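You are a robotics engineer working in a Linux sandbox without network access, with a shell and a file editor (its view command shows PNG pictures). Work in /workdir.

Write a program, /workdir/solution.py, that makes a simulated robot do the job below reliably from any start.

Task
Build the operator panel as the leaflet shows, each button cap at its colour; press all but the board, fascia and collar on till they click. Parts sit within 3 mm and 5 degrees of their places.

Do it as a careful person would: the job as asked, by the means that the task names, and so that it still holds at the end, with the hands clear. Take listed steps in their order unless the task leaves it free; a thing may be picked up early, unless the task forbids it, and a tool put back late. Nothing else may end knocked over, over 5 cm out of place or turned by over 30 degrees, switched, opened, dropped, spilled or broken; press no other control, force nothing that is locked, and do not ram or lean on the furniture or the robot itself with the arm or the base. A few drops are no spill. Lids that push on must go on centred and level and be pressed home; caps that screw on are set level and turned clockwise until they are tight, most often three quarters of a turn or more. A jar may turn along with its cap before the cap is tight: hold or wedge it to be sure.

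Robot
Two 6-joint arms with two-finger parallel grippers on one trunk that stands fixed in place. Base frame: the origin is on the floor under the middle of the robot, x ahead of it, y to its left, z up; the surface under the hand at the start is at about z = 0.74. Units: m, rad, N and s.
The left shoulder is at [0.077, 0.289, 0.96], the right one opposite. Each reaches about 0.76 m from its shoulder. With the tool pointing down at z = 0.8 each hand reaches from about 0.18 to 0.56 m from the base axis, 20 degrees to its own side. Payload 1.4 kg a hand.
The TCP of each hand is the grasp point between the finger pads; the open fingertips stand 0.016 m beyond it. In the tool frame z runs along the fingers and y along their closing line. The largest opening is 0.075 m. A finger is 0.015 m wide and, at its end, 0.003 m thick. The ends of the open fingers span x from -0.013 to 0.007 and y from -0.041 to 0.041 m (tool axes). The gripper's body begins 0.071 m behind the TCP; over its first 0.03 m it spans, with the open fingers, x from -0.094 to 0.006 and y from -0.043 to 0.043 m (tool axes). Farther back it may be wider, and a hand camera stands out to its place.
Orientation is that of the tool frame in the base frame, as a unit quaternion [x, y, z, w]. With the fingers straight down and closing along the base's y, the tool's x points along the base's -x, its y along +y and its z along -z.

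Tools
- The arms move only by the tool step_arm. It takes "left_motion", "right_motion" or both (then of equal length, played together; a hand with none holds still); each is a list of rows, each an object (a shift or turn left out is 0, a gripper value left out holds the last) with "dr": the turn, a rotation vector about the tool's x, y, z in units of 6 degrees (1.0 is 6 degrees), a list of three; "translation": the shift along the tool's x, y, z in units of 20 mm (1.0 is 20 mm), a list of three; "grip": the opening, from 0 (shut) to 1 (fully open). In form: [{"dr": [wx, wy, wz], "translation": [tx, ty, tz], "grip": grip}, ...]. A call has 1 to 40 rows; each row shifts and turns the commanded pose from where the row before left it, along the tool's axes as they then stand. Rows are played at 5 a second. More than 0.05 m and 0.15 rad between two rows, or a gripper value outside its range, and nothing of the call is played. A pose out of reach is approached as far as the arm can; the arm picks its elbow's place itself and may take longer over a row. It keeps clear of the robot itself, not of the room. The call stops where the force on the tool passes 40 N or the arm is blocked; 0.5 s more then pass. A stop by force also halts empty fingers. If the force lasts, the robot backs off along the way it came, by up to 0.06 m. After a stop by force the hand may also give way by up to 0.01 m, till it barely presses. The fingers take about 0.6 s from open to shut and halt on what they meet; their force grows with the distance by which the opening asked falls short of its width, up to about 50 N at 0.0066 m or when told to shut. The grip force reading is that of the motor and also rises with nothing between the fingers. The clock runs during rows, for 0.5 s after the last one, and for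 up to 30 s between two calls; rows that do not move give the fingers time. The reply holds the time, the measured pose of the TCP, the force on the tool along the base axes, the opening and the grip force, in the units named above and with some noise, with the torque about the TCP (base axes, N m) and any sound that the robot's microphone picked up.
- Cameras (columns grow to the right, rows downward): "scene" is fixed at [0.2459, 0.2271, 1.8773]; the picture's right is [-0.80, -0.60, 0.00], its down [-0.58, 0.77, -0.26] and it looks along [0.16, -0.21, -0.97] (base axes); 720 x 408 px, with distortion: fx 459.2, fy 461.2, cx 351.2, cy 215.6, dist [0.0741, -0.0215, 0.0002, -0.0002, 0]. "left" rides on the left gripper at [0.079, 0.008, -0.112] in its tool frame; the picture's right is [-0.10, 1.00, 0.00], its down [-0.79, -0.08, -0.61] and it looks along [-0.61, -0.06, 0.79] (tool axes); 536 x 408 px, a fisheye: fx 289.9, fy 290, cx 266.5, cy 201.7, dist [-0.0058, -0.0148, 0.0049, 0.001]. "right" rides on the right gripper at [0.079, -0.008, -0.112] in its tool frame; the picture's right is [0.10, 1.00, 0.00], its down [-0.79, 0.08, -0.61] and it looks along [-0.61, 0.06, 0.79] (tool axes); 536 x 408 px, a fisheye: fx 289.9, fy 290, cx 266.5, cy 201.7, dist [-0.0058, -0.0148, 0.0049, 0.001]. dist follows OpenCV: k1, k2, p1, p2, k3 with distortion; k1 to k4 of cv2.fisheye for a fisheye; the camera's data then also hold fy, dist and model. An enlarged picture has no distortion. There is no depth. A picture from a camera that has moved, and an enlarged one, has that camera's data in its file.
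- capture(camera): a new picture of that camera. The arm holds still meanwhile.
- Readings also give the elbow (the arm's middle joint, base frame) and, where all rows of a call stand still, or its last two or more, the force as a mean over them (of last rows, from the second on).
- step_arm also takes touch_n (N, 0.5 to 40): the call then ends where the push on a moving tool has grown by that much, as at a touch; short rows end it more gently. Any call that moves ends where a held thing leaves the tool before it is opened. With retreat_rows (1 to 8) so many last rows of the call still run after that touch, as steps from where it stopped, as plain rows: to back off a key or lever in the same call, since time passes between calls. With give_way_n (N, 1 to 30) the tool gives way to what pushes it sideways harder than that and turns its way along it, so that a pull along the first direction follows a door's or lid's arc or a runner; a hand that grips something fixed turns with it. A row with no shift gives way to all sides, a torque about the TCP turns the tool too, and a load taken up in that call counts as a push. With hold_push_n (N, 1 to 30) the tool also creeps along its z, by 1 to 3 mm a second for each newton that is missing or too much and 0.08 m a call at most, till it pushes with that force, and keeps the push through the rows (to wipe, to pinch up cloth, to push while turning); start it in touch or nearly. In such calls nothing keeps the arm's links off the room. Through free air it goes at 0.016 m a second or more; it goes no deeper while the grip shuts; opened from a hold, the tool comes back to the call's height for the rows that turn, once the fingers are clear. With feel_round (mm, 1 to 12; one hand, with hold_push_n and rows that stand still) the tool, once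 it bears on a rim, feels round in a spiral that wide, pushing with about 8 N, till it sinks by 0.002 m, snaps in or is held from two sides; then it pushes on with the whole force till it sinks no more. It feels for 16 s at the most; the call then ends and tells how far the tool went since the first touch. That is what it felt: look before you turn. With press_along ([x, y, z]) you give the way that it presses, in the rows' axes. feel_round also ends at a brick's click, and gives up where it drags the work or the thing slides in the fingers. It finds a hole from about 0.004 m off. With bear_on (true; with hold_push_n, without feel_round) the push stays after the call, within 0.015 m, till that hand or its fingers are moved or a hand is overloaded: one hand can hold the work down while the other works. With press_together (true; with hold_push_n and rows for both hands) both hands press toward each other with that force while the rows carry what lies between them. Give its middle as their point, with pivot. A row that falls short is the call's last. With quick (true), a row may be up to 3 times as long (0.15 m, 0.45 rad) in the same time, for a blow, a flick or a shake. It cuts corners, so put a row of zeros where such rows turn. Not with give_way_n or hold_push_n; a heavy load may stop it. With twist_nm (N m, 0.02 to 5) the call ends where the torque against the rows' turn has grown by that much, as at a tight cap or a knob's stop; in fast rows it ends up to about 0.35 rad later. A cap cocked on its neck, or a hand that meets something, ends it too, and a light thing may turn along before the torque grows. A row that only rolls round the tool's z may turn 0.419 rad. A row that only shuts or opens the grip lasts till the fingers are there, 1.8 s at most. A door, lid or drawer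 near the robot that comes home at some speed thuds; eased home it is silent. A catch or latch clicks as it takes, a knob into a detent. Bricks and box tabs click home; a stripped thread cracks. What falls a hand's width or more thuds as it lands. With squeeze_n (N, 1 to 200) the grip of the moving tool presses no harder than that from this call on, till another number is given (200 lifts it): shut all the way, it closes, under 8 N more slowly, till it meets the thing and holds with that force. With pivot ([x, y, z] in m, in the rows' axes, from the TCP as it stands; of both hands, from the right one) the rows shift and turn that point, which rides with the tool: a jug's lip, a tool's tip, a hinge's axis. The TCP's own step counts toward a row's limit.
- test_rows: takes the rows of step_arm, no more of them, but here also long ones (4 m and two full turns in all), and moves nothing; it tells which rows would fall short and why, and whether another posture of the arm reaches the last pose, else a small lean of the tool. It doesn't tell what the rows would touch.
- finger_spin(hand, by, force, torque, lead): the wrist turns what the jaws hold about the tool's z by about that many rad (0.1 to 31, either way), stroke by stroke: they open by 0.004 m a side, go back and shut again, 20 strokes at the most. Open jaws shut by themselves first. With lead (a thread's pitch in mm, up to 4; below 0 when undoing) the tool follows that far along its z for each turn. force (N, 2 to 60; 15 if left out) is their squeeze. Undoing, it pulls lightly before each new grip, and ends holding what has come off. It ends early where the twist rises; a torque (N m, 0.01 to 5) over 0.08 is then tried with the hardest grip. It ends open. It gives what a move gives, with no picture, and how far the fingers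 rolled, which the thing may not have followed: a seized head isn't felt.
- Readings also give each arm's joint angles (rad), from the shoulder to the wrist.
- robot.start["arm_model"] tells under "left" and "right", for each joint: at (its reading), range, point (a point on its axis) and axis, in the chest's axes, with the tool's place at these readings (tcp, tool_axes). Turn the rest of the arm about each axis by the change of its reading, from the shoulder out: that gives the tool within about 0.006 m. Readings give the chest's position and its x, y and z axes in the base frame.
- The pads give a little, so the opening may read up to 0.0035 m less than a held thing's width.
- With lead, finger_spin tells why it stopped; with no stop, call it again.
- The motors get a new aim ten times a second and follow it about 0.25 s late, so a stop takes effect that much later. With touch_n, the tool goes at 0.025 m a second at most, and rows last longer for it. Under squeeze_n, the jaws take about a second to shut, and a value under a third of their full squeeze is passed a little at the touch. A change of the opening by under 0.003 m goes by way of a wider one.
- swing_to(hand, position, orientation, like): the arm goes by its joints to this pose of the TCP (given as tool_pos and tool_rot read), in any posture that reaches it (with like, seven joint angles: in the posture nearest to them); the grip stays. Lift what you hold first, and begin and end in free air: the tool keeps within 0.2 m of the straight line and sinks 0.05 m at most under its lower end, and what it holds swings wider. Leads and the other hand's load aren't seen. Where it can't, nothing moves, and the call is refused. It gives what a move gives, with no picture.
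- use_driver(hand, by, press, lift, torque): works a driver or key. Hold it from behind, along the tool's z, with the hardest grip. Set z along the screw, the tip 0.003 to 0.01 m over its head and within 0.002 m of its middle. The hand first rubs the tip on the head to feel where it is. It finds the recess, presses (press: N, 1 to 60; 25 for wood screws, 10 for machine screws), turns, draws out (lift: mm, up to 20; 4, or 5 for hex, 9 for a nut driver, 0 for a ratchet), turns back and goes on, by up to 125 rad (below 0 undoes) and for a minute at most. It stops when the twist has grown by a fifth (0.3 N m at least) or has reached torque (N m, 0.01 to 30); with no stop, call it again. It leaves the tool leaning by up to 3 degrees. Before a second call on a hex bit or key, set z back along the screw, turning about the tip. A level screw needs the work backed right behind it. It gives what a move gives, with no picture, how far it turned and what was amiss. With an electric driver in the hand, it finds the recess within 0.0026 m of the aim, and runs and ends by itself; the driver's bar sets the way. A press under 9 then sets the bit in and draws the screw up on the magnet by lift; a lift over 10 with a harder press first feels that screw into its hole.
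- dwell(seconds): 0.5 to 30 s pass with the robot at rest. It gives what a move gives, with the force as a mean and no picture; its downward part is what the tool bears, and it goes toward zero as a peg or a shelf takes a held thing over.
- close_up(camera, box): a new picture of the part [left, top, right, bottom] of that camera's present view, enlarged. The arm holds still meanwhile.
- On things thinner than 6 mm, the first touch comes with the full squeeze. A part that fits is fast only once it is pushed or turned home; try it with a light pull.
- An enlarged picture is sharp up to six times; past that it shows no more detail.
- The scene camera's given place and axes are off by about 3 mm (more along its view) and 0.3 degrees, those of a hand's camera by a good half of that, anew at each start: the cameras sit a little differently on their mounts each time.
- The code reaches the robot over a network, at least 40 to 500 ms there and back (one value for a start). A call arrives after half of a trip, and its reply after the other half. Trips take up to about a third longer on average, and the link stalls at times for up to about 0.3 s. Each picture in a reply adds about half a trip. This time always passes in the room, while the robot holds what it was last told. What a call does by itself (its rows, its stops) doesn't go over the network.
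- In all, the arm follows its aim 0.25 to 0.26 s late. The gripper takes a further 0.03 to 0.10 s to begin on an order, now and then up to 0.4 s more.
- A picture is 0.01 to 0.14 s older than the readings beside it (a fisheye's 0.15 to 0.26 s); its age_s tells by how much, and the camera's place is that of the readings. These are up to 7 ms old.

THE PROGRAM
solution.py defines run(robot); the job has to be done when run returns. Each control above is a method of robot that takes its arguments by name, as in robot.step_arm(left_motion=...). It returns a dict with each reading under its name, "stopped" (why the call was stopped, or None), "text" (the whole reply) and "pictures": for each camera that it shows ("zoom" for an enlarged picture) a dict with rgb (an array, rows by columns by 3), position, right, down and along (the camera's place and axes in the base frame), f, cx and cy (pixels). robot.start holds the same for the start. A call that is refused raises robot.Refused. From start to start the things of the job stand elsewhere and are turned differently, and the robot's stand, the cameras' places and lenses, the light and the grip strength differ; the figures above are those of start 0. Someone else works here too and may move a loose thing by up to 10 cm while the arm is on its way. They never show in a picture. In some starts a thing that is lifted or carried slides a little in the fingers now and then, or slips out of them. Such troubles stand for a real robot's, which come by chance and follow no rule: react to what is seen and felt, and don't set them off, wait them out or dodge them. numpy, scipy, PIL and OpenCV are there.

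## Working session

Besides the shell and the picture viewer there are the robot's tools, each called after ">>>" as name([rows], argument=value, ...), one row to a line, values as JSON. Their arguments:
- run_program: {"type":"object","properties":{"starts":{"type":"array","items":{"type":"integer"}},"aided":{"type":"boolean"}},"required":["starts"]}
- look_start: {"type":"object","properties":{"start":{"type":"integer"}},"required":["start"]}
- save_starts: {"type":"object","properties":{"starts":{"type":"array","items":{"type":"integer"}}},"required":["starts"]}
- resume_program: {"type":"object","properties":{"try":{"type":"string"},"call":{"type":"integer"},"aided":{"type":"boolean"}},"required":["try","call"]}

Start 0 reads:
t: 0.0
left_tool_pos: [0.314, 0.1134, 0.9625]
left_tool_rot: [0.002, 1.0, -0.004, 0.002]
left_wrist_force: [0.7, -0.3, -0.1]
left_wrist_torque: [0.03, -0.01, -0.02]
left_width: 0.0751
left_grasp_force: 0.1
left_joint angles: [0.557, 0.298, 0.0, 1.55, 1.285, 1.564, 0.553]
left_elbow: [0.1431, 0.248, 1.2119]
right_tool_pos: [0.2795, -0.1835, 1.0245]
right_tool_rot: [0.001, 1.0, 0.005, 0.002]
right_wrist_force: [0.9, 0.4, 0.4]
right_wrist_torque: [-0.01, 0.03, -0.02]
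right_width: 0.0751
right_grasp_force: 0.0
right_joint angles: [0.412, 0.066, 0.0, 1.58, 1.489, 1.562, 0.414]
right_elbow: [0.0939, -0.2849, 1.223]
chest position: [-0.0002, -0.0, 0.9598]
chest axes: [[1.0, -0.0004, 0.0], [0.0004, 1.0, 0.0], [0.0, 0.0, 1.0]]
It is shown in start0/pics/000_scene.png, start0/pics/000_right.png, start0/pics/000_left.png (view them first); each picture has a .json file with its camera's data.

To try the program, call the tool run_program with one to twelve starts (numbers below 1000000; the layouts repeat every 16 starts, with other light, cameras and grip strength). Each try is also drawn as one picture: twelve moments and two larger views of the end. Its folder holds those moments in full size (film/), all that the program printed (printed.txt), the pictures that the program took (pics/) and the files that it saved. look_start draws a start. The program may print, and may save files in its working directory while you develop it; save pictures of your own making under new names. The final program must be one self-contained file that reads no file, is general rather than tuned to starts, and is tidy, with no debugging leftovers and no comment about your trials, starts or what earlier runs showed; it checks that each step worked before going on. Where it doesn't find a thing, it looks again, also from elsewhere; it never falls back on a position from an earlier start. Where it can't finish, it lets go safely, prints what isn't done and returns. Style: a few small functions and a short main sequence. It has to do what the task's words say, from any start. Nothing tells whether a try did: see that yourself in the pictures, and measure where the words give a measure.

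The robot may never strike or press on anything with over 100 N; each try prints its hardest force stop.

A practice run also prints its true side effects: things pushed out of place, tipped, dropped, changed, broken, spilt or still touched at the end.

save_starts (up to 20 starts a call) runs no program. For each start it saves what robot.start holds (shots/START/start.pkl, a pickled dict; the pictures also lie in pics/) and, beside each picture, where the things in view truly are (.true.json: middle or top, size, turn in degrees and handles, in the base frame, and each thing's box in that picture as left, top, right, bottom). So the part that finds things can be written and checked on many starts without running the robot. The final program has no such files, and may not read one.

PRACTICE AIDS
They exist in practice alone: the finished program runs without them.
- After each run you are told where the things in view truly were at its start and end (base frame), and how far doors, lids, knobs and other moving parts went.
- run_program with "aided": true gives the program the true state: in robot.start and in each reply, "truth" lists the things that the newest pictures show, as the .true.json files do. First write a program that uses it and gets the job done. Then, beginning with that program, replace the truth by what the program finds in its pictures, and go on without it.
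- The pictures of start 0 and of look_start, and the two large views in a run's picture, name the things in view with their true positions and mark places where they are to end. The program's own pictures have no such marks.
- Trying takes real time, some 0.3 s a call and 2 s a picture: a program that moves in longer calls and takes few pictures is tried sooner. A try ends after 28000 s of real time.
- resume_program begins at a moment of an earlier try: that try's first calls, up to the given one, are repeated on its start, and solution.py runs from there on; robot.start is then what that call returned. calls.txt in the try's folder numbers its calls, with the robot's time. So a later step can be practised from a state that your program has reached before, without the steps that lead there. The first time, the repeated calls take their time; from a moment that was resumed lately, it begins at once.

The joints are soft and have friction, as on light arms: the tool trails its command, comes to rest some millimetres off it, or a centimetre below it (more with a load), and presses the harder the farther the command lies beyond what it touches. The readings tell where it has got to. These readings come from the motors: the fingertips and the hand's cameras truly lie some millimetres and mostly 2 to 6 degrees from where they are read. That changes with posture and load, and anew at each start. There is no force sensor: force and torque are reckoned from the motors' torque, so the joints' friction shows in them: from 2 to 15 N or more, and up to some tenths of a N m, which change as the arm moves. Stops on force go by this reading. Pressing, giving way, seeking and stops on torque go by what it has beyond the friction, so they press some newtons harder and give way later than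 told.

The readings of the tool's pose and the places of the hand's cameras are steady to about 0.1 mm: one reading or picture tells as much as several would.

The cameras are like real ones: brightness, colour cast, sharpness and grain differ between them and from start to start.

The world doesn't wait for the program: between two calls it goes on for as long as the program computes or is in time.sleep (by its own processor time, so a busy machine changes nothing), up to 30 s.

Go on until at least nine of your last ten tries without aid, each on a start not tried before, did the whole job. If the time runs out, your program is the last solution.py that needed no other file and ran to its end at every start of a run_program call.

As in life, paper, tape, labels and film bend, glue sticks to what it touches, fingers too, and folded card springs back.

```bash
cd /workdir; ls -laR . | head -50; for f in start0/pics/*.json; do echo $f; cat $f; echo; done; nproc; free -g; python3 -c "import sys,cv2,scipy,numpy;print(sys.version,cv2.__version__,scipy.__version__,numpy.__version__)"
```

```text
.:
total 16
drwxr-xr-x  4 agent agent 4096 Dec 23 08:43 .
drwxr-xr-x 22 root  root  4096 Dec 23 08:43 ..
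drwxr-xr-x  2 agent agent 4096 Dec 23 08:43 pics
drwxr-xr-x  3 agent agent 4096 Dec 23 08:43 start0

./pics:
total 8
drwxr-xr-x 2 agent agent 4096 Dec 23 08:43 .
drwxr-xr-x 4 agent agent 4096 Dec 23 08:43 ..

./start0:
total 12
drwxr-xr-x 3 agent agent 4096 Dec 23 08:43 .
drwxr-xr-x 4 agent agent 4096 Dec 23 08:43 ..
drwxr-xr-x 2 agent agent 4096 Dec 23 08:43 pics

./start0/pics:
total 1120
drwxr-xr-x 2 agent agent   4096 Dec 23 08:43 .
drwxr-xr-x 3 agent agent   4096 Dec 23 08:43 ..
-rw-r--r-- 1 agent agent    275 Jan  1  1970 000_left.json
-rw-r--r-- 1 agent agent 353563 Jan  1  1970 000_left.png
-rw-r--r-- 1 agent agent    273 Jan  1  1970 000_right.json
-rw-r--r-- 1 agent agent 300068 Jan  1  1970 000_right.png
-rw-r--r-- 1 agent agent    275 Jan  1  1970 000_scene.json
-rw-r--r-- 1 agent agent 464333 Jan  1  1970 000_scene.png
start0/pics/000_left.json
{"position": [0.234, 0.1223, 1.0748], "right": [0.1004, 0.9949, -0.0116], "down": [0.7848, -0.0721, 0.6155], "along": [0.6116, -0.0708, -0.7881], "f": 289.9, "cx": 266.5, "cy": 201.7, "fy": 290.0, "dist": [-0.0058, -0.0148, 0.0049, 0.001], "model": "fisheye", "age_s": 0.176}
start0/pics/000_right.json
{"position": [0.2003, -0.1929, 1.1377], "right": [-0.0957, 0.9954, 0.0077], "down": [0.784, 0.0706, 0.6167], "along": [0.6133, 0.065, -0.7872], "f": 289.9, "cx": 266.5, "cy": 201.7, "fy": 290.0, "dist": [-0.0058, -0.0148, 0.0049, 0.001], "model": "fisheye", "age_s": 0.235}
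start0/pics/000_scene.json
{"position": [0.2459, 0.2271, 1.8773], "right": [-0.7981, -0.6025, 0.0], "down": [-0.582, 0.7709, -0.259], "along": [0.156, -0.2067, -0.9659], "f": 459.2, "cx": 351.2, "cy": 215.6, "fy": 461.2, "dist": [0.0741, -0.0215, 0.0002, -0.0002, 0], "model": "radial", "age_s": 0.098}
2
               total        used        free      shared  buff/cache   available
Mem:               3           0           3           0           0           3
Swap:              0           0           0
3.13.15 (main, Aug  5 2026, 12:25:43) [GCC 15.3.0] 4.12.0 1.16.1 2.3.5
```

View /workdir/start0/pics/000_scene.png

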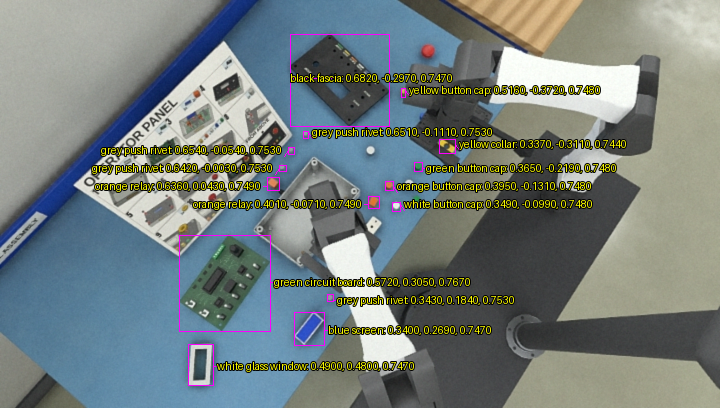

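View /workdir/start0/pics/000_right.png

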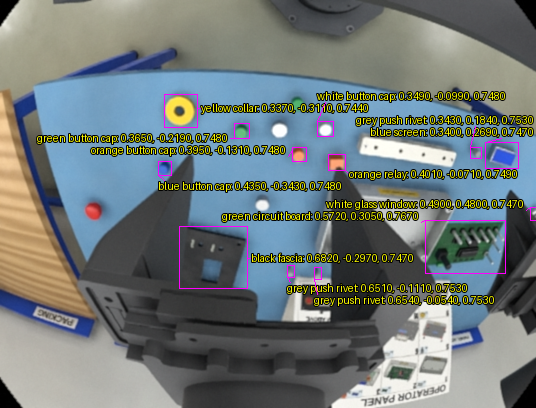

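View /workdir/start0/pics/000_left.png

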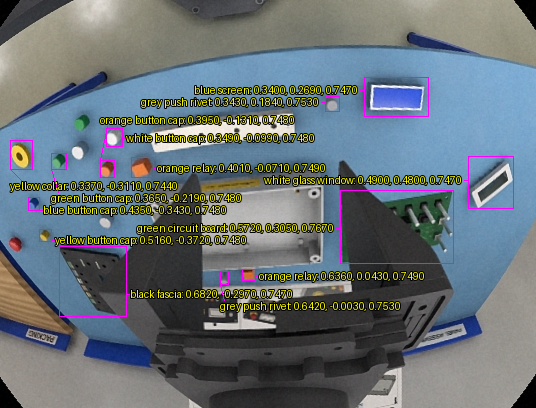

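>>> save_starts(starts=[0,1,2,3,4,5,6,7,8,9,10,11,12,13,14,15])

```text
shots/0: start.pkl, pics/000_scene.true.json, pics/000_right.true.json, pics/000_left.true.json
shots/1: start.pkl, pics/000_scene.true.json, pics/000_right.true.json, pics/000_left.true.json
shots/2: start.pkl, pics/000_scene.true.json, pics/000_right.true.json, pics/000_left.true.json
shots/3: start.pkl, pics/000_scene.true.json, pics/000_right.true.json, pics/000_left.true.json
shots/4: start.pkl, pics/000_scene.true.json, pics/000_right.true.json, pics/000_left.true.json
shots/5: start.pkl, pics/000_scene.true.json, pics/000_right.true.json, pics/000_left.true.json
shots/6: start.pkl, pics/000_scene.true.json, pics/000_right.true.json, pics/000_left.true.json
shots/7: start.pkl, pics/000_scene.true.json, pics/000_right.true.json, pics/000_left.true.json
shots/8: start.pkl, pics/000_scene.true.json, pics/000_right.true.json, pics/000_left.true.json
shots/9: start.pkl, pics/000_scene.true.json, pics/000_right.true.json, pics/000_left.true.json
shots/10: start.pkl, pics/000_scene.true.json, pics/000_right.true.json, pics/000_left.true.json
shots/11: start.pkl, pics/000_scene.true.json, pics/000_right.true.json, pics/000_left.true.json
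shots/12: start.pkl, pics/000_scene.true.json, pics/000_right.true.json, pics/000_left.true.json
shots/13: start.pkl, pics/000_scene.true.json, pics/000_right.true.json, pics/000_left.true.json
shots/14: start.pkl, pics/000_scene.true.json, pics/000_right.true.json, pics/000_left.true.json
shots/15: start.pkl, pics/000_scene.true.json, pics/000_right.true.json, pics/000_left.true.json
```

>>> look_start(start=1)

```text
t: 0.0
left_tool_pos: [0.32, 0.2324, 0.9827]
left_tool_rot: [-0.001, 1.0, -0.001, 0.002]
left_wrist_force: [-0.1, 0.0, -0.2]
left_wrist_torque: [0.02, -0.01, -0.02]
left_width: 0.0749
left_grasp_force: 0.1
left_joint angles: [0.218, 0.145, 0.0, 1.656, 1.335, 1.571, 0.22]
left_elbow: [0.1172, 0.287, 1.2209]
right_tool_pos: [0.2719, -0.0326, 0.9821]
right_tool_rot: [-0.001, 1.0, 0.0, 0.003]
right_wrist_force: [0.1, -0.2, -0.6]
right_wrist_torque: [0.01, 0.02, 0.02]
right_width: 0.0749
right_grasp_force: 0.0
right_joint angles: [0.81, 0.379, 0.0, 1.363, 1.395, 1.574, 0.808]
right_elbow: [0.1409, -0.215, 1.2049]
chest position: [-0.0002, -0.0001, 0.9601]
chest axes: [[1.0, 0.0, 0.0], [0.0, 1.0, 0.0], [0.0, 0.0, 1.0]]
pictures: runs/002_start1/pics/000_scene.png, runs/002_start1/pics/000_right.png, runs/002_start1/pics/000_left.png
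```

```bash
cd /workdir; ls -R shots/0 runs; cat shots/0/pics/000_scene.true.json; echo; python3 -c "
import pickle
d=pickle.load(open('shots/0/start.pkl','rb'))
for k,v in d.items():
    if k=='pictures':
        for c,p in v.items():
            print(c,{a:(b if a!='rgb' else b.shape) for a,b in p.items()})
    else: print(k,repr(v))
"
```

```text
runs:
002_start1

runs/002_start1:
pics

runs/002_start1/pics:
000_left.json
000_left.png
000_right.json
000_right.png
000_scene.json
000_scene.png

shots/0:
pics
start.pkl

shots/0/pics:
000_left.json
000_left.png
000_left.true.json
000_right.json
000_right.png
000_right.true.json
000_scene.json
000_scene.png
000_scene.true.json
{"time_s": 0.0, "things": [{"name": "green circuit board", "centre": [0.572, 0.305, 0.767], "size": [0.196, 0.128, 0.054], "yaw": -86.0, "tilt": 0, "foot_top_z": [0.74, 0.794], "box": [179, 235, 270, 331]}, {"name": "black fascia", "centre": [0.682, -0.297, 0.747], "size": [0.24, 0.15, 0.013], "yaw": -10.0, "tilt": 0, "foot_top_z": [0.74, 0.753], "box": [290, 34, 389, 126]}, {"name": "yellow collar", "centre": [0.337, -0.311, 0.744], "size": [0.044, 0.044, 0.009], "yaw": -74.0, "tilt": 0, "foot_top_z": [0.74, 0.749], "box": [439, 139, 455, 153]}, {"name": "orange relay", "centre": [0.636, 0.043, 0.749], "size": [0.022, 0.018, 0.019], "yaw": 2.0, "tilt": 0, "foot_top_z": [0.74, 0.759], "box": [267, 177, 279, 190]}, {"name": "orange relay", "centre": [0.401, -0.071, 0.749], "size": [0.022, 0.018, 0.019], "yaw": -82.0, "tilt": 0, "foot_top_z": [0.74, 0.759], "box": [368, 196, 379, 208]}, {"name": "blue screen", "centre": [0.34, 0.269, 0.747], "size": [0.072, 0.032, 0.015], "yaw": -92.0, "tilt": 0, "foot_top_z": [0.74, 0.755], "box": [294, 312, 324, 345]}, {"name": "grey push rivet", "centre": [0.343,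 0.184, 0.753], "size": [0.014, 0.014, 0.026], "yaw": 140.0, "tilt": 0, "foot_top_z": [0.74, 0.765], "box": [327, 294, 333, 301]}, {"name": "grey push rivet", "centre": [0.642, -0.003, 0.753], "size": [0.014, 0.014, 0.026], "yaw": -161.0, "tilt": 0, "foot_top_z": [0.74, 0.765], "box": [279, 165, 286, 171]}, {"name": "grey push rivet", "centre": [0.651, -0.111, 0.753], "size": [0.014, 0.014, 0.026], "yaw": 70.0, "tilt": 0, "foot_top_z": [0.74, 0.765], "box": [303, 131, 308, 138]}, {"name": "grey push rivet", "centre": [0.654, -0.054, 0.753], "size": [0.014, 0.014, 0.026], "yaw": -81.0, "tilt": 0, "foot_top_z": [0.74, 0.765], "box": [288, 147, 294, 154]}, {"name": "white glass window", "centre": [0.49, 0.48, 0.747], "size": [0.088, 0.048, 0.015], "yaw": 129.0, "tilt": 0, "foot_top_z": [0.74, 0.755], "box": [188, 344, 213, 385]}, {"name": "green button cap", "centre": [0.365, -0.219, 0.748], "size": [0.018, 0.018, 0.016], "yaw": 29.0, "tilt": 0, "foot_top_z": [0.74, 0.756], "box": [414, 162, 422, 171]}, {"name": "blue button cap", "centre": [0.435, -0.343, 0.748], "size": [0.018, 0.018, 0.016], "yaw": 114.0, "tilt": 0, "foot_top_z": [0.74, 0.756]}, {"name": "white button cap", "centre": [0.349, -0.099, 0.748], "size": [0.018, 0.018, 0.016], "yaw": -49.0, "tilt": 0, "foot_top_z": [0.74, 0.756], "box": [392, 202, 400, 211]}, {"name": "orange button cap", "centre": [0.395, -0.131, 0.748], "size": [0.018, 0.018, 0.016], "yaw": -43.0, "tilt": 0, "foot_top_z": [0.74, 0.756], "box": [385, 181, 393, 190]}, {"name": "yellow button cap", "centre": [0.516, -0.372, 0.748], "size": [0.018, 0.018, 0.016], "yaw": -79.0, "tilt": 0, "foot_top_z": [0.74, 0.756], "box": [401, 88, 405, 97]}]}
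stopped None
text 't: 0.0\nleft_tool_pos: [0.314, 0.1134, 0.9625]\nleft_tool_rot: [0.002, 1.0, -0.004, 0.002]\nleft_wrist_force: [0.7, -0.3, -0.1]\nleft_wrist_torque: [0.03, -0.01, -0.02]\nleft_width: 0.0751\nleft_grasp_force: 0.1\nleft_joint angles: [0.557, 0.298, 0.0, 1.55, 1.285, 1.564, 0.553]\nleft_elbow: [0.1431, 0.248, 1.2119]\nright_tool_pos: [0.2795, -0.1835, 1.0245]\nright_tool_rot: [0.001, 1.0, 0.005, 0.002]\nright_wrist_force: [0.9, 0.4, 0.4]\nright_wrist_torque: [-0.01, 0.03, -0.02]\nright_width: 0.0751\nright_grasp_force: 0.0\nright_joint angles: [0.412, 0.066, 0.0, 1.58, 1.489, 1.562, 0.414]\nright_elbow: [0.0939, -0.2849, 1.223]\nchest position: [-0.0002, -0.0, 0.9598]\nchest axes: [[1.0, -0.0004, 0.0], [0.0004, 1.0, 0.0], [0.0, 0.0, 1.0]]'
t 0.0
left_tool_pos [0.314, 0.1134, 0.9625]
left_tool_rot [0.002, 1.0, -0.004, 0.002]
left_wrist_force [0.7, -0.3, -0.1]
left_wrist_torque [0.03, -0.01, -0.02]
left_width 0.0751
left_grasp_force 0.1
left_joint angles [0.557, 0.298, 0.0, 1.55, 1.285, 1.564, 0.553]
left_elbow [0.1431, 0.248, 1.2119]
right_tool_pos [0.2795, -0.1835, 1.0245]
right_tool_rot [0.001, 1.0, 0.005, 0.002]
right_wrist_force [0.9, 0.4, 0.4]
right_wrist_torque [-0.01, 0.03, -0.02]
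right_width 0.0751
right_grasp_force 0.0
right_joint angles [0.412, 0.066, 0.0, 1.58, 1.489, 1.562, 0.414]
right_elbow [0.0939, -0.2849, 1.223]
chest position [-0.0002, -0.0, 0.9598]
chest axes [[1.0, -0.0004, 0.0], [0.0004, 1.0, 0.0], [0.0, 0.0, 1.0]]
scene {'position': array([0.2459, 0.2271, 1.8773]), 'right': array([-0.7981, -0.6025,  0.    ]), 'down': array([-0.582 ,  0.7709, -0.259 ]), 'along': array([ 0.156 , -0.2067, -0.9659]), 'f': 459.2, 'cx': 351.2, 'cy': 215.6, 'fy': 461.2, 'dist': array([ 0.0741, -0.0215,  0.0002, -0.0002,  0.    ]), 'model': 'radial', 'age_s': 0.098, 'rgb': (408, 720, 3)}
right {'position': array([ 0.2003, -0.1929,  1.1377]), 'right': array([-0.0957,  0.9954,  0.0077]), 'down': array([0.784 , 0.0706, 0.6167]), 'along': array([ 0.6133,  0.065 , -0.7872]), 'f': 289.9, 'cx': 266.5, 'cy': 201.7, 'fy': 290.0, 'dist': array([-0.0058, -0.0148,  0.0049,  0.001 ]), 'model': 'fisheye', 'age_s': 0.235, 'rgb': (408, 536, 3)}
left {'position': array([0.234 , 0.1223, 1.0748]), 'right': array([ 0.1004,  0.9949, -0.0116]), 'down': array([ 0.7848, -0.0721,  0.6155]), 'along': array([ 0.6116, -0.0708, -0.7881]), 'f': 289.9, 'cx': 266.5, 'cy': 201.7, 'fy': 290.0, 'dist': array([-0.0058, -0.0148,  0.0049,  0.001 ]), 'model': 'fisheye', 'age_s': 0.176, 'rgb': (408, 536, 3)}
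arm_model {'left': {'at': [0.55676, 0.29863, 0.0, 1.55038, 1.28509, 1.56434, 0.55397], 'range': [[-2.58309, 3.01942], [-1.53589, 2.05949], [0.0, 0.0], [0.03491, 3.05433], [-1.53589, 1.53589], [0.03491, 3.10669], [-2.05949, 2.05949]], 'point': [[0.06, 0.3, -0.0409], [0.077, 0.2894, 0.0], [0.077, 0.2894, 0.0], [0.1429, 0.2484, 0.2523], [0.3569, 0.1152, 0.2427], [0.3909, 0.094, 0.169], [0.3575, 0.1146, 0.1334]], 'axis': [[0.0, 0.0, -1.0], [0.5284, 0.849, 0.0], [0.0, 0.0, 0.0], [0.5284, 0.849, 0.0], [0.5284, 0.849, 0.0], [0.8489, -0.5284, 0.0073], [-0.0028, 0.0094, 1.0]], 'slides': [False, False, False, False, False, False, False], 'tcp': [0.3138, 0.1135, 0.0023], 'tool_axes': [[-1.0, 0.0029, -0.0028], [0.0029, 1.0, -0.0094], [0.0028, -0.0094, -1.0]]}, 'right': {'at': [0.4119, 0.06597, 0.0, 1.579, 1.48842, 1.56277, 0.41399], 'range': [[-2.58309, 3.01942], [-1.53589, 2.05949], [0.0, 0.0], [0.03491, 3.05433], [-1.53589, 1.53589], [0.03491, 3.10669], [-2.05949, 2.05949]], 'point': [[0.06, -0.3, -0.0409], [0.0783, -0.292, 0.0], [0.0783, -0.292, 0.0], [0.0943, -0.285, 0.2634], [0.3222, -0.1854, 0.3051], [0.359, -0.1693, 0.2314], [0.323, -0.1848, 0.1958]], 'axis': [[0.0, 0.0, 1.0], [-0.4004, 0.9163, 0.0], [0.0, 0.0, 0.0], [-0.4004, 0.9163, 0.0], [-0.4004, 0.9163, 0.0], [-0.9163, -0.4004, -0.0083], [0.0044, 0.0107, -0.9999]], 'slides': [False, False, False, False, False, False, False], 'tcp': [0.2795, -0.1833, 0.0646], 'tool_axes': [[-1.0, 0.002, -0.0044], [0.002, 0.9999, 0.0107], [0.0044, 0.0107, -0.9999]]}}
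```

View /workdir/runs/002_start1/pics/000_scene.png

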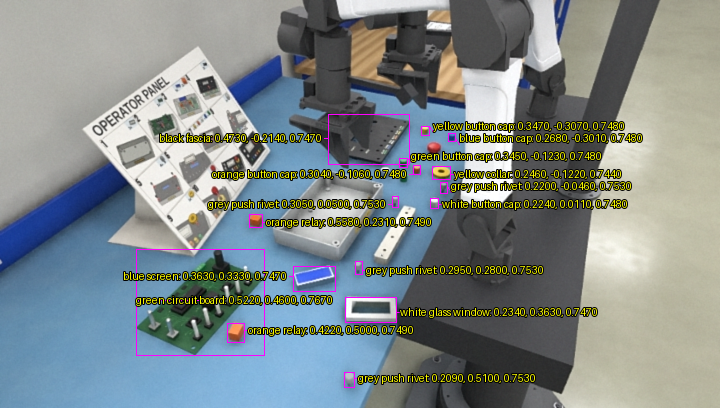

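```bash
cd /workdir; mkdir -p v; cat > mont.py <<'E'
import sys,cv2,numpy as np
def montage(ims,cols,out,scale=1):
    h=max(i.shape[0] for i in ims);w=max(i.shape[1] for i in ims)
    rows=(len(ims)+cols-1)//cols
    M=np.zeros((rows*h,cols*w,3),np.uint8)
    for k,i in enumerate(ims):
        M[k//cols*h:k//cols*h+i.shape[0],k%cols*w:k%cols*w+i.shape[1]]=i
    if scale!=1: M=cv2.resize(M,None,fx=scale,fy=scale,interpolation=cv2.INTER_AREA if scale<1 else cv2.INTER_CUBIC)
    cv2.imwrite(out,M)
if __name__=='__main__':
    out,cols,scale=sys.argv[1],int(sys.argv[2]),float(sys.argv[3])
    ims=[]
    for f in sys.argv[4:]:
        i=cv2.imread(f); cv2.putText(i,f[-34:],(4,14),0,0.45,(0,255,255),1); ims.append(i)
    montage(ims,cols,out,scale)
E
python3 mont.py v/s0.png 2 1 shots/{0,1,2,3,4,5}/pics/000_scene.png; python3 mont.py v/s1.png 2 1 shots/{6,7,8,9,10,11}/pics/000_scene.png; python3 mont.py v/s2.png 2 1 shots/{12,13,14,15}/pics/000_scene.png
python3 - <<'E'
import pickle,json
for s in range(16):
    d=pickle.load(open(f'shots/{s}/start.pkl','rb'))
    p=d['pictures']['scene']
    print(s,p['position'],p['along'],p['f'],p['rgb'].shape,p.get('model'),d['left_tool_pos'],d['right_tool_pos'],d['chest position'],d['pictures']['left']['f'],d['pictures']['left']['rgb'].shape)
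E
```

```text
0 [0.2459 0.2271 1.8773] [ 0.156  -0.2067 -0.9659] 459.2 (408, 720, 3) radial [0.314, 0.1134, 0.9625] [0.2795, -0.1835, 1.0245] [-0.0002, -0.0, 0.9598] 289.9 (408, 536, 3)
1 [0.0214 0.927  1.4211] [ 0.325  -0.7205 -0.6126] 500.3 (408, 720, 3) radial [0.32, 0.2324, 0.9827] [0.2719, -0.0326, 0.9821] [-0.0002, -0.0001, 0.9601] 289.9 (408, 536, 3)
2 [ 0.1942 -0.942   1.1336] [ 0.2822  0.9106 -0.302 ] 560.8 (408, 720, 3) radial [0.351, 0.1818, 0.9619] [0.3144, -0.1094, 0.9616] [-0.0001, 0.0001, 0.9598] 289.9 (408, 536, 3)
3 [-0.0349 -0.9106  1.141 ] [ 0.3759  0.864  -0.3349] 560.8 (408, 720, 3) radial [0.3519, 0.1831, 0.9615] [0.3193, -0.1019, 0.9614] [0.0001, 0.0001, 0.9601] 289.9 (408, 536, 3)
4 [ 0.0532 -0.0644  1.8706] [ 0.2589  0.0483 -0.9647] 428.2 (408, 720, 3) radial [0.3549, 0.31, 0.9654] [0.2959, -0.4056, 0.9598] [0.0002, -0.0002, 0.96] 289.9 (408, 536, 3)
5 [ 0.0646 -0.8996  1.3014] [ 0.3288  0.8198 -0.4688] 528.0 (408, 720, 3) radial [0.3033, 0.1376, 0.983] [0.3072, -0.12, 0.9879] [-0.0001, 0.0001, 0.9599] 289.9 (408, 536, 3)
6 [0.2825 0.2585 1.822 ] [ 0.2208 -0.2374 -0.946 ] 459.0 (408, 720, 3) radial [0.3082, 0.1368, 0.9622] [0.2593, -0.4715, 0.9956] [0.0, -0.0001, 0.9601] 289.9 (408, 536, 3)
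7 [-0.0225 -0.6999  1.4574] [ 0.4194  0.6247 -0.6587] 464.0 (408, 720, 3) radial [0.2829, 0.1797, 1.0221] [0.3238, -0.0846, 0.9615] [-0.0001, -0.0, 0.9601] 289.9 (408, 536, 3)
8 [ 0.0709 -0.8766  1.2098] [ 0.1855  0.8999 -0.3948] 502.4 (408, 720, 3) radial [0.2995, 0.2611, 0.957] [0.2681, -0.0572, 0.9964] [-0.0001, 0.0, 0.9601] 289.9 (408, 536, 3)
9 [0.2511 1.0206 1.1724] [ 0.3203 -0.8896 -0.3255] 560.8 (408, 720, 3) radial [0.3313, 0.2174, 0.9903] [0.2862, -0.4249, 0.981] [-0.0001, 0.0001, 0.9601] 289.9 (408, 536, 3)
10 [0.1548 0.0503 1.917 ] [ 0.2273 -0.0287 -0.9734] 531.7 (408, 720, 3) radial [0.3581, 0.2294, 0.9615] [0.2933, -0.4076, 0.9841] [-0.0, 0.0002, 0.9601] 289.9 (408, 536, 3)
11 [0.1541 0.1701 1.8123] [ 0.2695 -0.2047 -0.941 ] 484.2 (408, 720, 3) radial [0.2712, 0.044, 0.9621] [0.3309, -0.2159, 0.962] [0.0001, -0.0002, 0.9601] 289.9 (408, 536, 3)
12 [-0.0142  1.0937  1.0829] [ 0.4405 -0.8723 -0.2124] 560.8 (408, 720, 3) radial [0.3004, 0.2602, 0.9614] [0.2995, -0.3964, 0.9568] [-0.0, -0.0001, 0.96] 289.9 (408, 536, 3)
13 [0.1361 1.0402 1.1512] [ 0.454  -0.8302 -0.3235] 560.8 (408, 720, 3) radial [0.3467, 0.3892, 0.9619] [0.305, -0.3855, 0.9589] [-0.0, 0.0001, 0.96] 289.9 (408, 536, 3)
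14 [0.0712 0.3343 2.2062] [ 0.1529 -0.0802 -0.985 ] 560.8 (408, 720, 3) radial [0.2467, 0.3565, 0.9611] [0.3155, -0.3482, 0.9595] [0.0001, 0.0002, 0.9601] 289.9 (408, 536, 3)
15 [-0.0225 -0.8227  1.1318] [ 0.4222  0.8476 -0.3214] 560.8 (408, 720, 3) radial [0.3252, 0.2272, 0.9616] [0.325, -0.0848, 0.9617] [0.0, -0.0001, 0.9599] 289.9 (408, 536, 3)
```

View /workdir/v/s0.png

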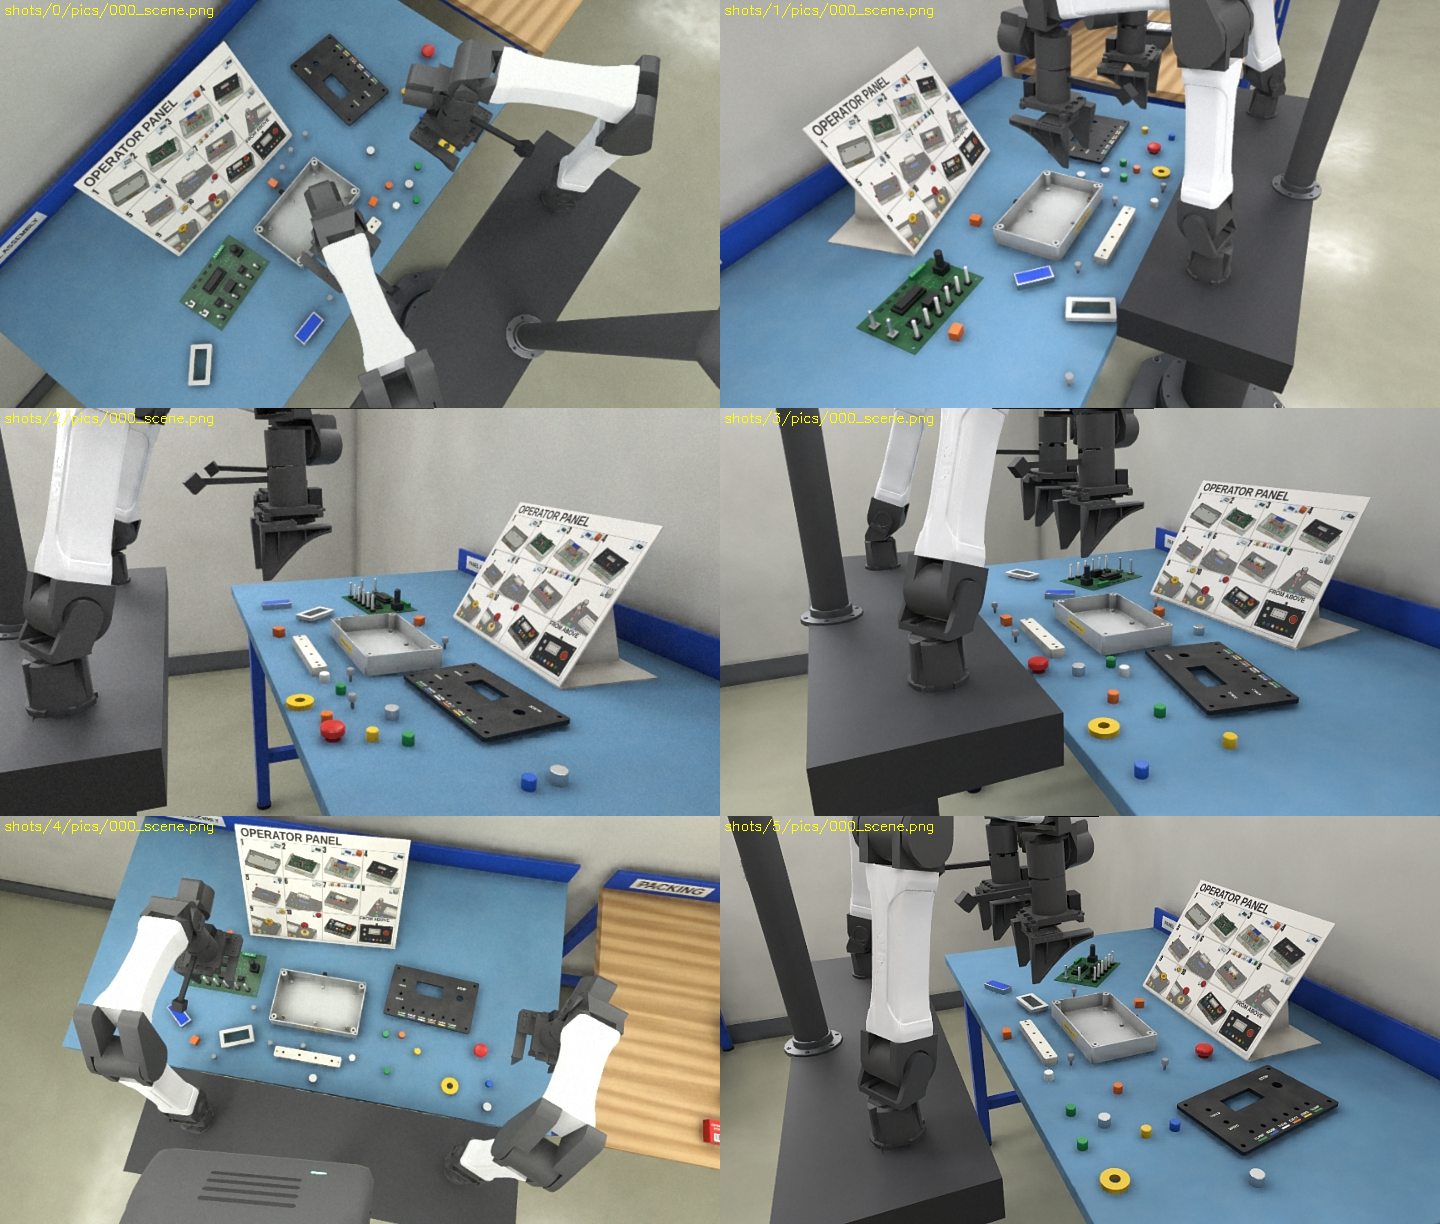

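View /workdir/v/s1.png

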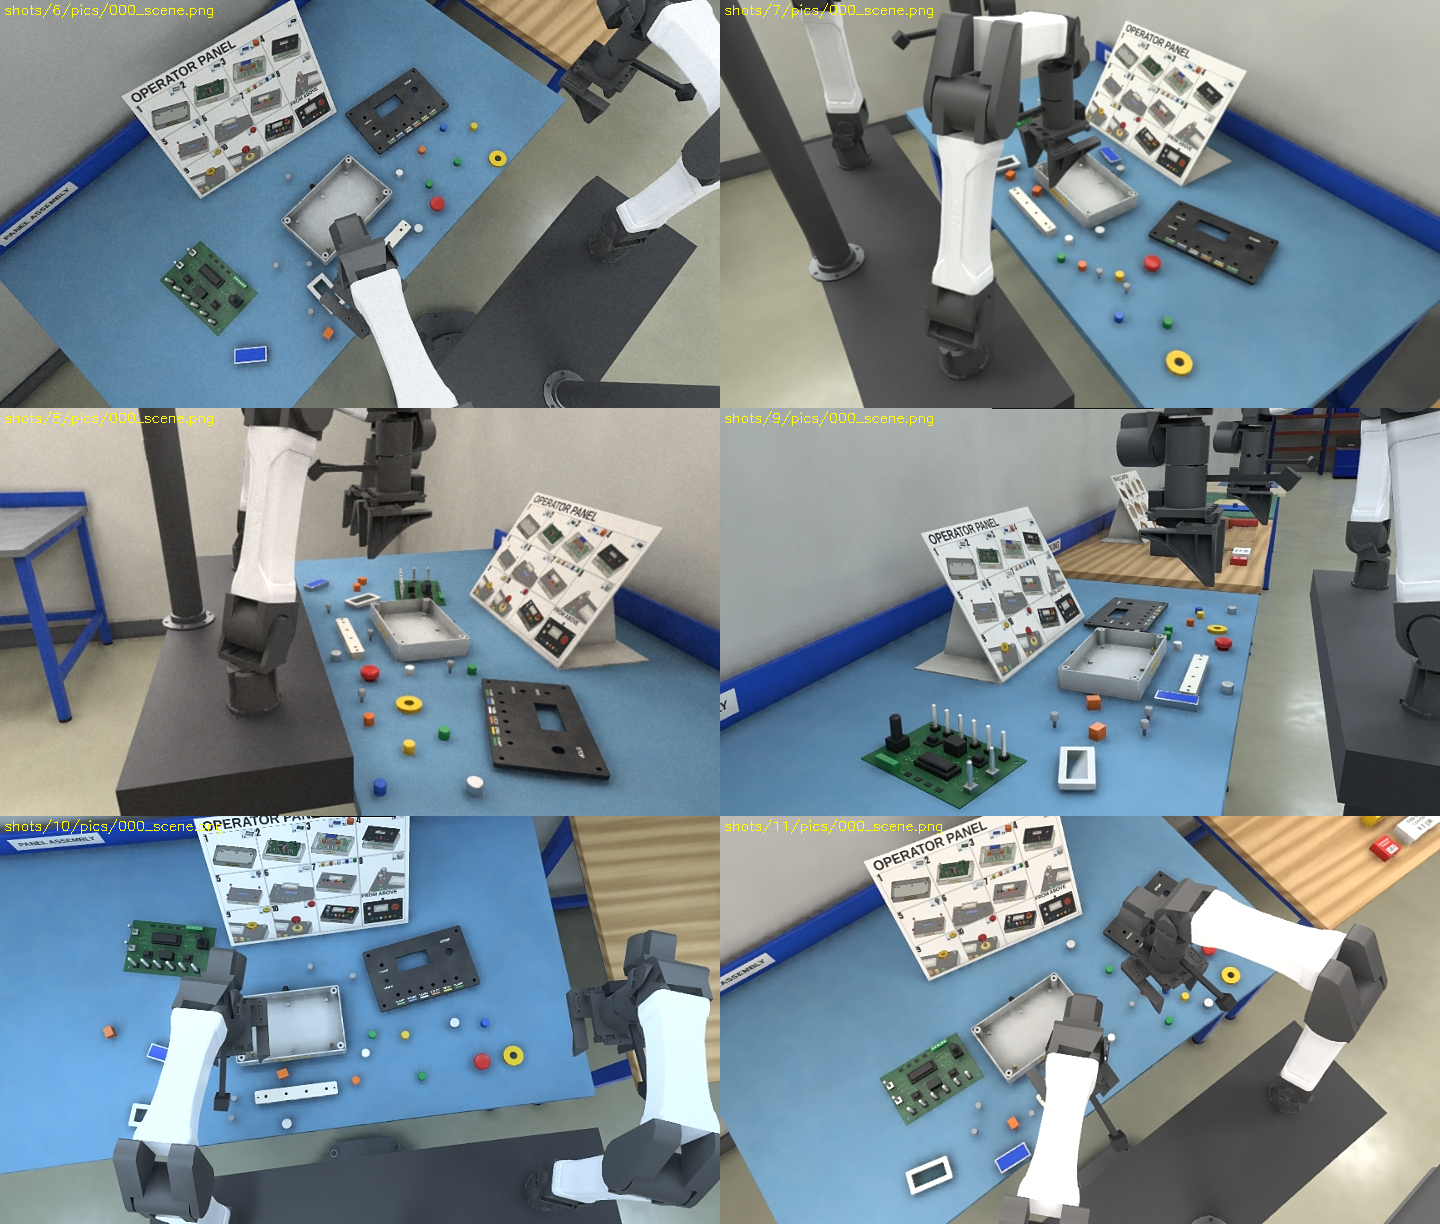

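View /workdir/v/s2.png

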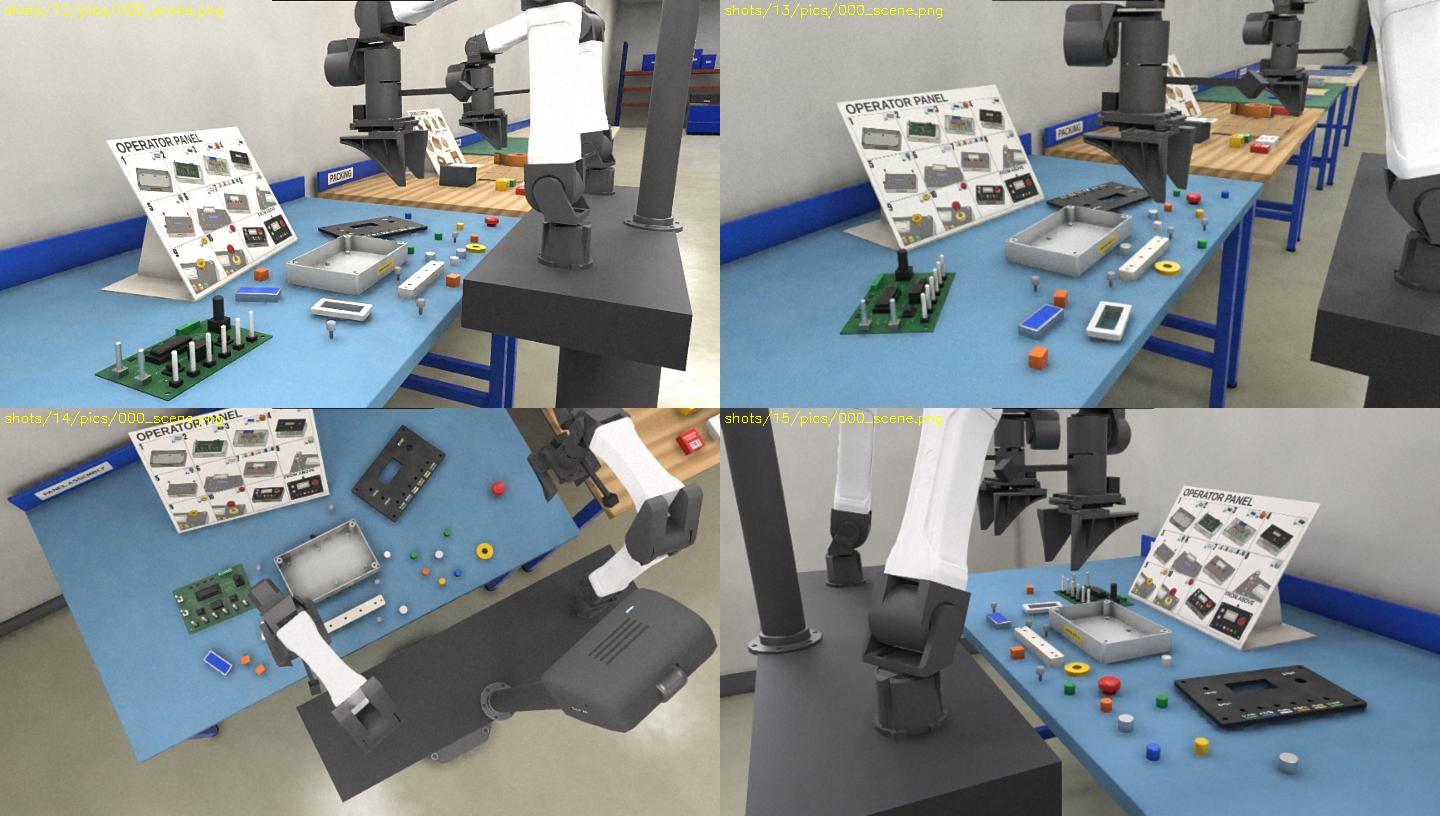

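```bash
cd /workdir; cat > solution.py <<'E'
import numpy as np, cv2, pickle
def run(robot):
    print({k:v for k,v in robot.start.items() if k not in('pictures','text','arm_model')})
    boxes=[[230,0,420,135],[235,20,320,70],[320,20,410,70],[238,55,323,105],[320,55,410,105],[240,90,325,135],[320,90,410,135],[262,145,372,225],[378,140,490,225],[180,130,275,190],[265,220,350,270],[160,180,260,250],[370,205,500,300]]
    for b in boxes:
        r=robot.close_up(camera='scene',box=b)
        p=r['pictures']['zoom']
        print(b,r['t'],{k:(v if k!='rgb' else v.shape) for k,v in p.items()})
    print(r['text'])
E
python3 - <<'E'
import json
for s in range(16):
    names={}
    for c in ('scene','left','right'):
        for t in json.load(open(f'/workdir/shots/{s}/pics/000_{c}.true.json'))['things']:
            names[(t['name'],tuple(t['centre']))]=t
    print(s,len(names))
    if s in(1,4,10):
        for k in sorted(names): t=names[k];print('   ',t['name'],t['centre'],t['size'],t['yaw'],t['foot_top_z'],{a:b for a,b in t.items() if a not in('name','centre','size','yaw','foot_top_z','box','tilt')})
E
```

```text
0 16
1 16
    black fascia [0.473, -0.214, 0.747] [0.24, 0.15, 0.013] -89.0 [0.74, 0.753] {}
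    blue button cap [0.268, -0.301, 0.748] [0.018, 0.018, 0.016] 11.0 [0.74, 0.756] {}
    blue screen [0.363, 0.333, 0.747] [0.072, 0.032, 0.015] -137.0 [0.74, 0.755] {}
    green button cap [0.345, -0.123, 0.748] [0.018, 0.018, 0.016] -157.0 [0.74, 0.756] {}
    green circuit board [0.522, 0.46, 0.767] [0.196, 0.128, 0.054] -92.0 [0.74, 0.794] {}
    grey push rivet [0.209, 0.51, 0.753] [0.014, 0.014, 0.026] 63.0 [0.74, 0.765] {}
    grey push rivet [0.22, -0.046, 0.753] [0.014, 0.014, 0.026] 40.0 [0.74, 0.765] {}
    grey push rivet [0.295, 0.28, 0.753] [0.014, 0.014, 0.026] 141.0 [0.74, 0.765] {}
    grey push rivet [0.305, 0.05, 0.753] [0.014, 0.014, 0.026] -36.0 [0.74, 0.765] {}
    orange button cap [0.304, -0.106, 0.748] [0.018, 0.018, 0.016] 117.0 [0.74, 0.756] {}
    orange relay [0.422, 0.5, 0.749] [0.022, 0.018, 0.019] -80.0 [0.74, 0.759] {}
    orange relay [0.558, 0.231, 0.749] [0.022, 0.018, 0.019] -174.0 [0.74, 0.759] {}
    white button cap [0.224, 0.011, 0.748] [0.018, 0.018, 0.016] 4.0 [0.74, 0.756] {}
    white glass window [0.234, 0.363, 0.747] [0.088, 0.048, 0.015] 23.0 [0.74, 0.755] {}
    yellow button cap [0.347, -0.307, 0.748] [0.018, 0.018, 0.016] 36.0 [0.74, 0.756] {}
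    yellow collar [0.246, -0.122, 0.744] [0.044, 0.044, 0.009] 31.0 [0.74, 0.749] {}
2 16
3 16
4 16
    black fascia [0.488, -0.203, 0.747] [0.24, 0.15, 0.013] -94.0 [0.74, 0.753] {}
    blue button cap [0.282, -0.382, 0.748] [0.018, 0.018, 0.016] 15.0 [0.74, 0.756] {}
    blue screen [0.32, 0.468, 0.747] [0.072, 0.032, 0.015] 49.0 [0.74, 0.755] {}
    green button cap [0.365, -0.095, 0.748] [0.018, 0.018, 0.016] -112.0 [0.74, 0.756] {}
    green circuit board [0.47, 0.375, 0.767] [0.196, 0.128, 0.054] -90.0 [0.74, 0.794] {}
    grey push rivet [0.22, 0.341, 0.753] [0.014, 0.014, 0.026] 147.0 [0.74, 0.765] {}
    grey push rivet [0.283, 0.205, 0.753] [0.014, 0.014, 0.026] -176.0 [0.74, 0.765] {}
    grey push rivet [0.291, 0.117, 0.753] [0.014, 0.014, 0.026] 32.0 [0.74, 0.765] {}
    grey push rivet [0.37, 0.271, 0.753] [0.014, 0.014, 0.026] -28.0 [0.74, 0.765] {}
    orange button cap [0.37, -0.139, 0.748] [0.018, 0.018, 0.016] -69.0 [0.74, 0.756] {}
    orange relay [0.255, 0.406, 0.749] [0.022, 0.018, 0.019] 163.0 [0.74, 0.759] {}
    orange relay [0.574, 0.392, 0.749] [0.022, 0.018, 0.019] 119.0 [0.74, 0.759] {}
    white button cap [0.284, -0.017, 0.748] [0.018, 0.018, 0.016] -47.0 [0.74, 0.756] {}
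    white glass window [0.286, 0.3, 0.747] [0.088, 0.048, 0.015] -68.0 [0.74, 0.755] {}
    yellow button cap [0.333, -0.186, 0.748] [0.018, 0.018, 0.016] 163.0 [0.74, 0.756] {}
    yellow collar [0.258, -0.283, 0.744] [0.044, 0.044, 0.009] 17.0 [0.74, 0.749] {}
5 16
6 16
7 16
8 16
9 16
10 16
    black fascia [0.566, -0.165, 0.747] [0.24, 0.15, 0.013] -81.0 [0.74, 0.753] {}
    blue button cap [0.419, -0.288, 0.748] [0.018, 0.018, 0.016] -92.0 [0.74, 0.756] {}
    blue screen [0.436, 0.429, 0.747] [0.072, 0.032, 0.015] 65.0 [0.74, 0.755] {}
    green button cap [0.317, -0.128, 0.748] [0.018, 0.018, 0.016] -96.0 [0.74, 0.756] {}
    green circuit board [0.686, 0.407, 0.767] [0.196, 0.128, 0.054] -103.0 [0.74, 0.794] {}
    grey push rivet [0.278, 0.292, 0.753] [0.014, 0.014, 0.026] 113.0 [0.74, 0.765] {}
    grey push rivet [0.319, 0.283, 0.753] [0.014, 0.014, 0.026] 4.0 [0.74, 0.766] {}
    grey push rivet [0.563, -0.005, 0.753] [0.014, 0.014, 0.026] 100.0 [0.74, 0.766] {}
    grey push rivet [0.597, 0.088, 0.753] [0.014, 0.014, 0.026] -67.0 [0.74, 0.765] {}
    orange button cap [0.326, 0.018, 0.748] [0.018, 0.018, 0.016] -17.0 [0.74, 0.756] {}
    orange relay [0.36, 0.175, 0.749] [0.022, 0.018, 0.019] 104.0 [0.74, 0.759] {}
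    orange relay [0.502, 0.546, 0.749] [0.022, 0.018, 0.019] -162.0 [0.74, 0.759] {}
    white button cap [0.384, -0.012, 0.748] [0.018, 0.018, 0.016] -20.0 [0.74, 0.756] {}
    white glass window [0.304, 0.462, 0.747] [0.088, 0.048, 0.015] -104.0 [0.74, 0.755] {}
    yellow button cap [0.413, -0.106, 0.748] [0.018, 0.018, 0.016] -130.0 [0.74, 0.756] {}
    yellow collar [0.338, -0.337, 0.744] [0.044, 0.044, 0.009] -48.0 [0.74, 0.749] {}
11 16
12 16
13 16
14 16
15 16
```

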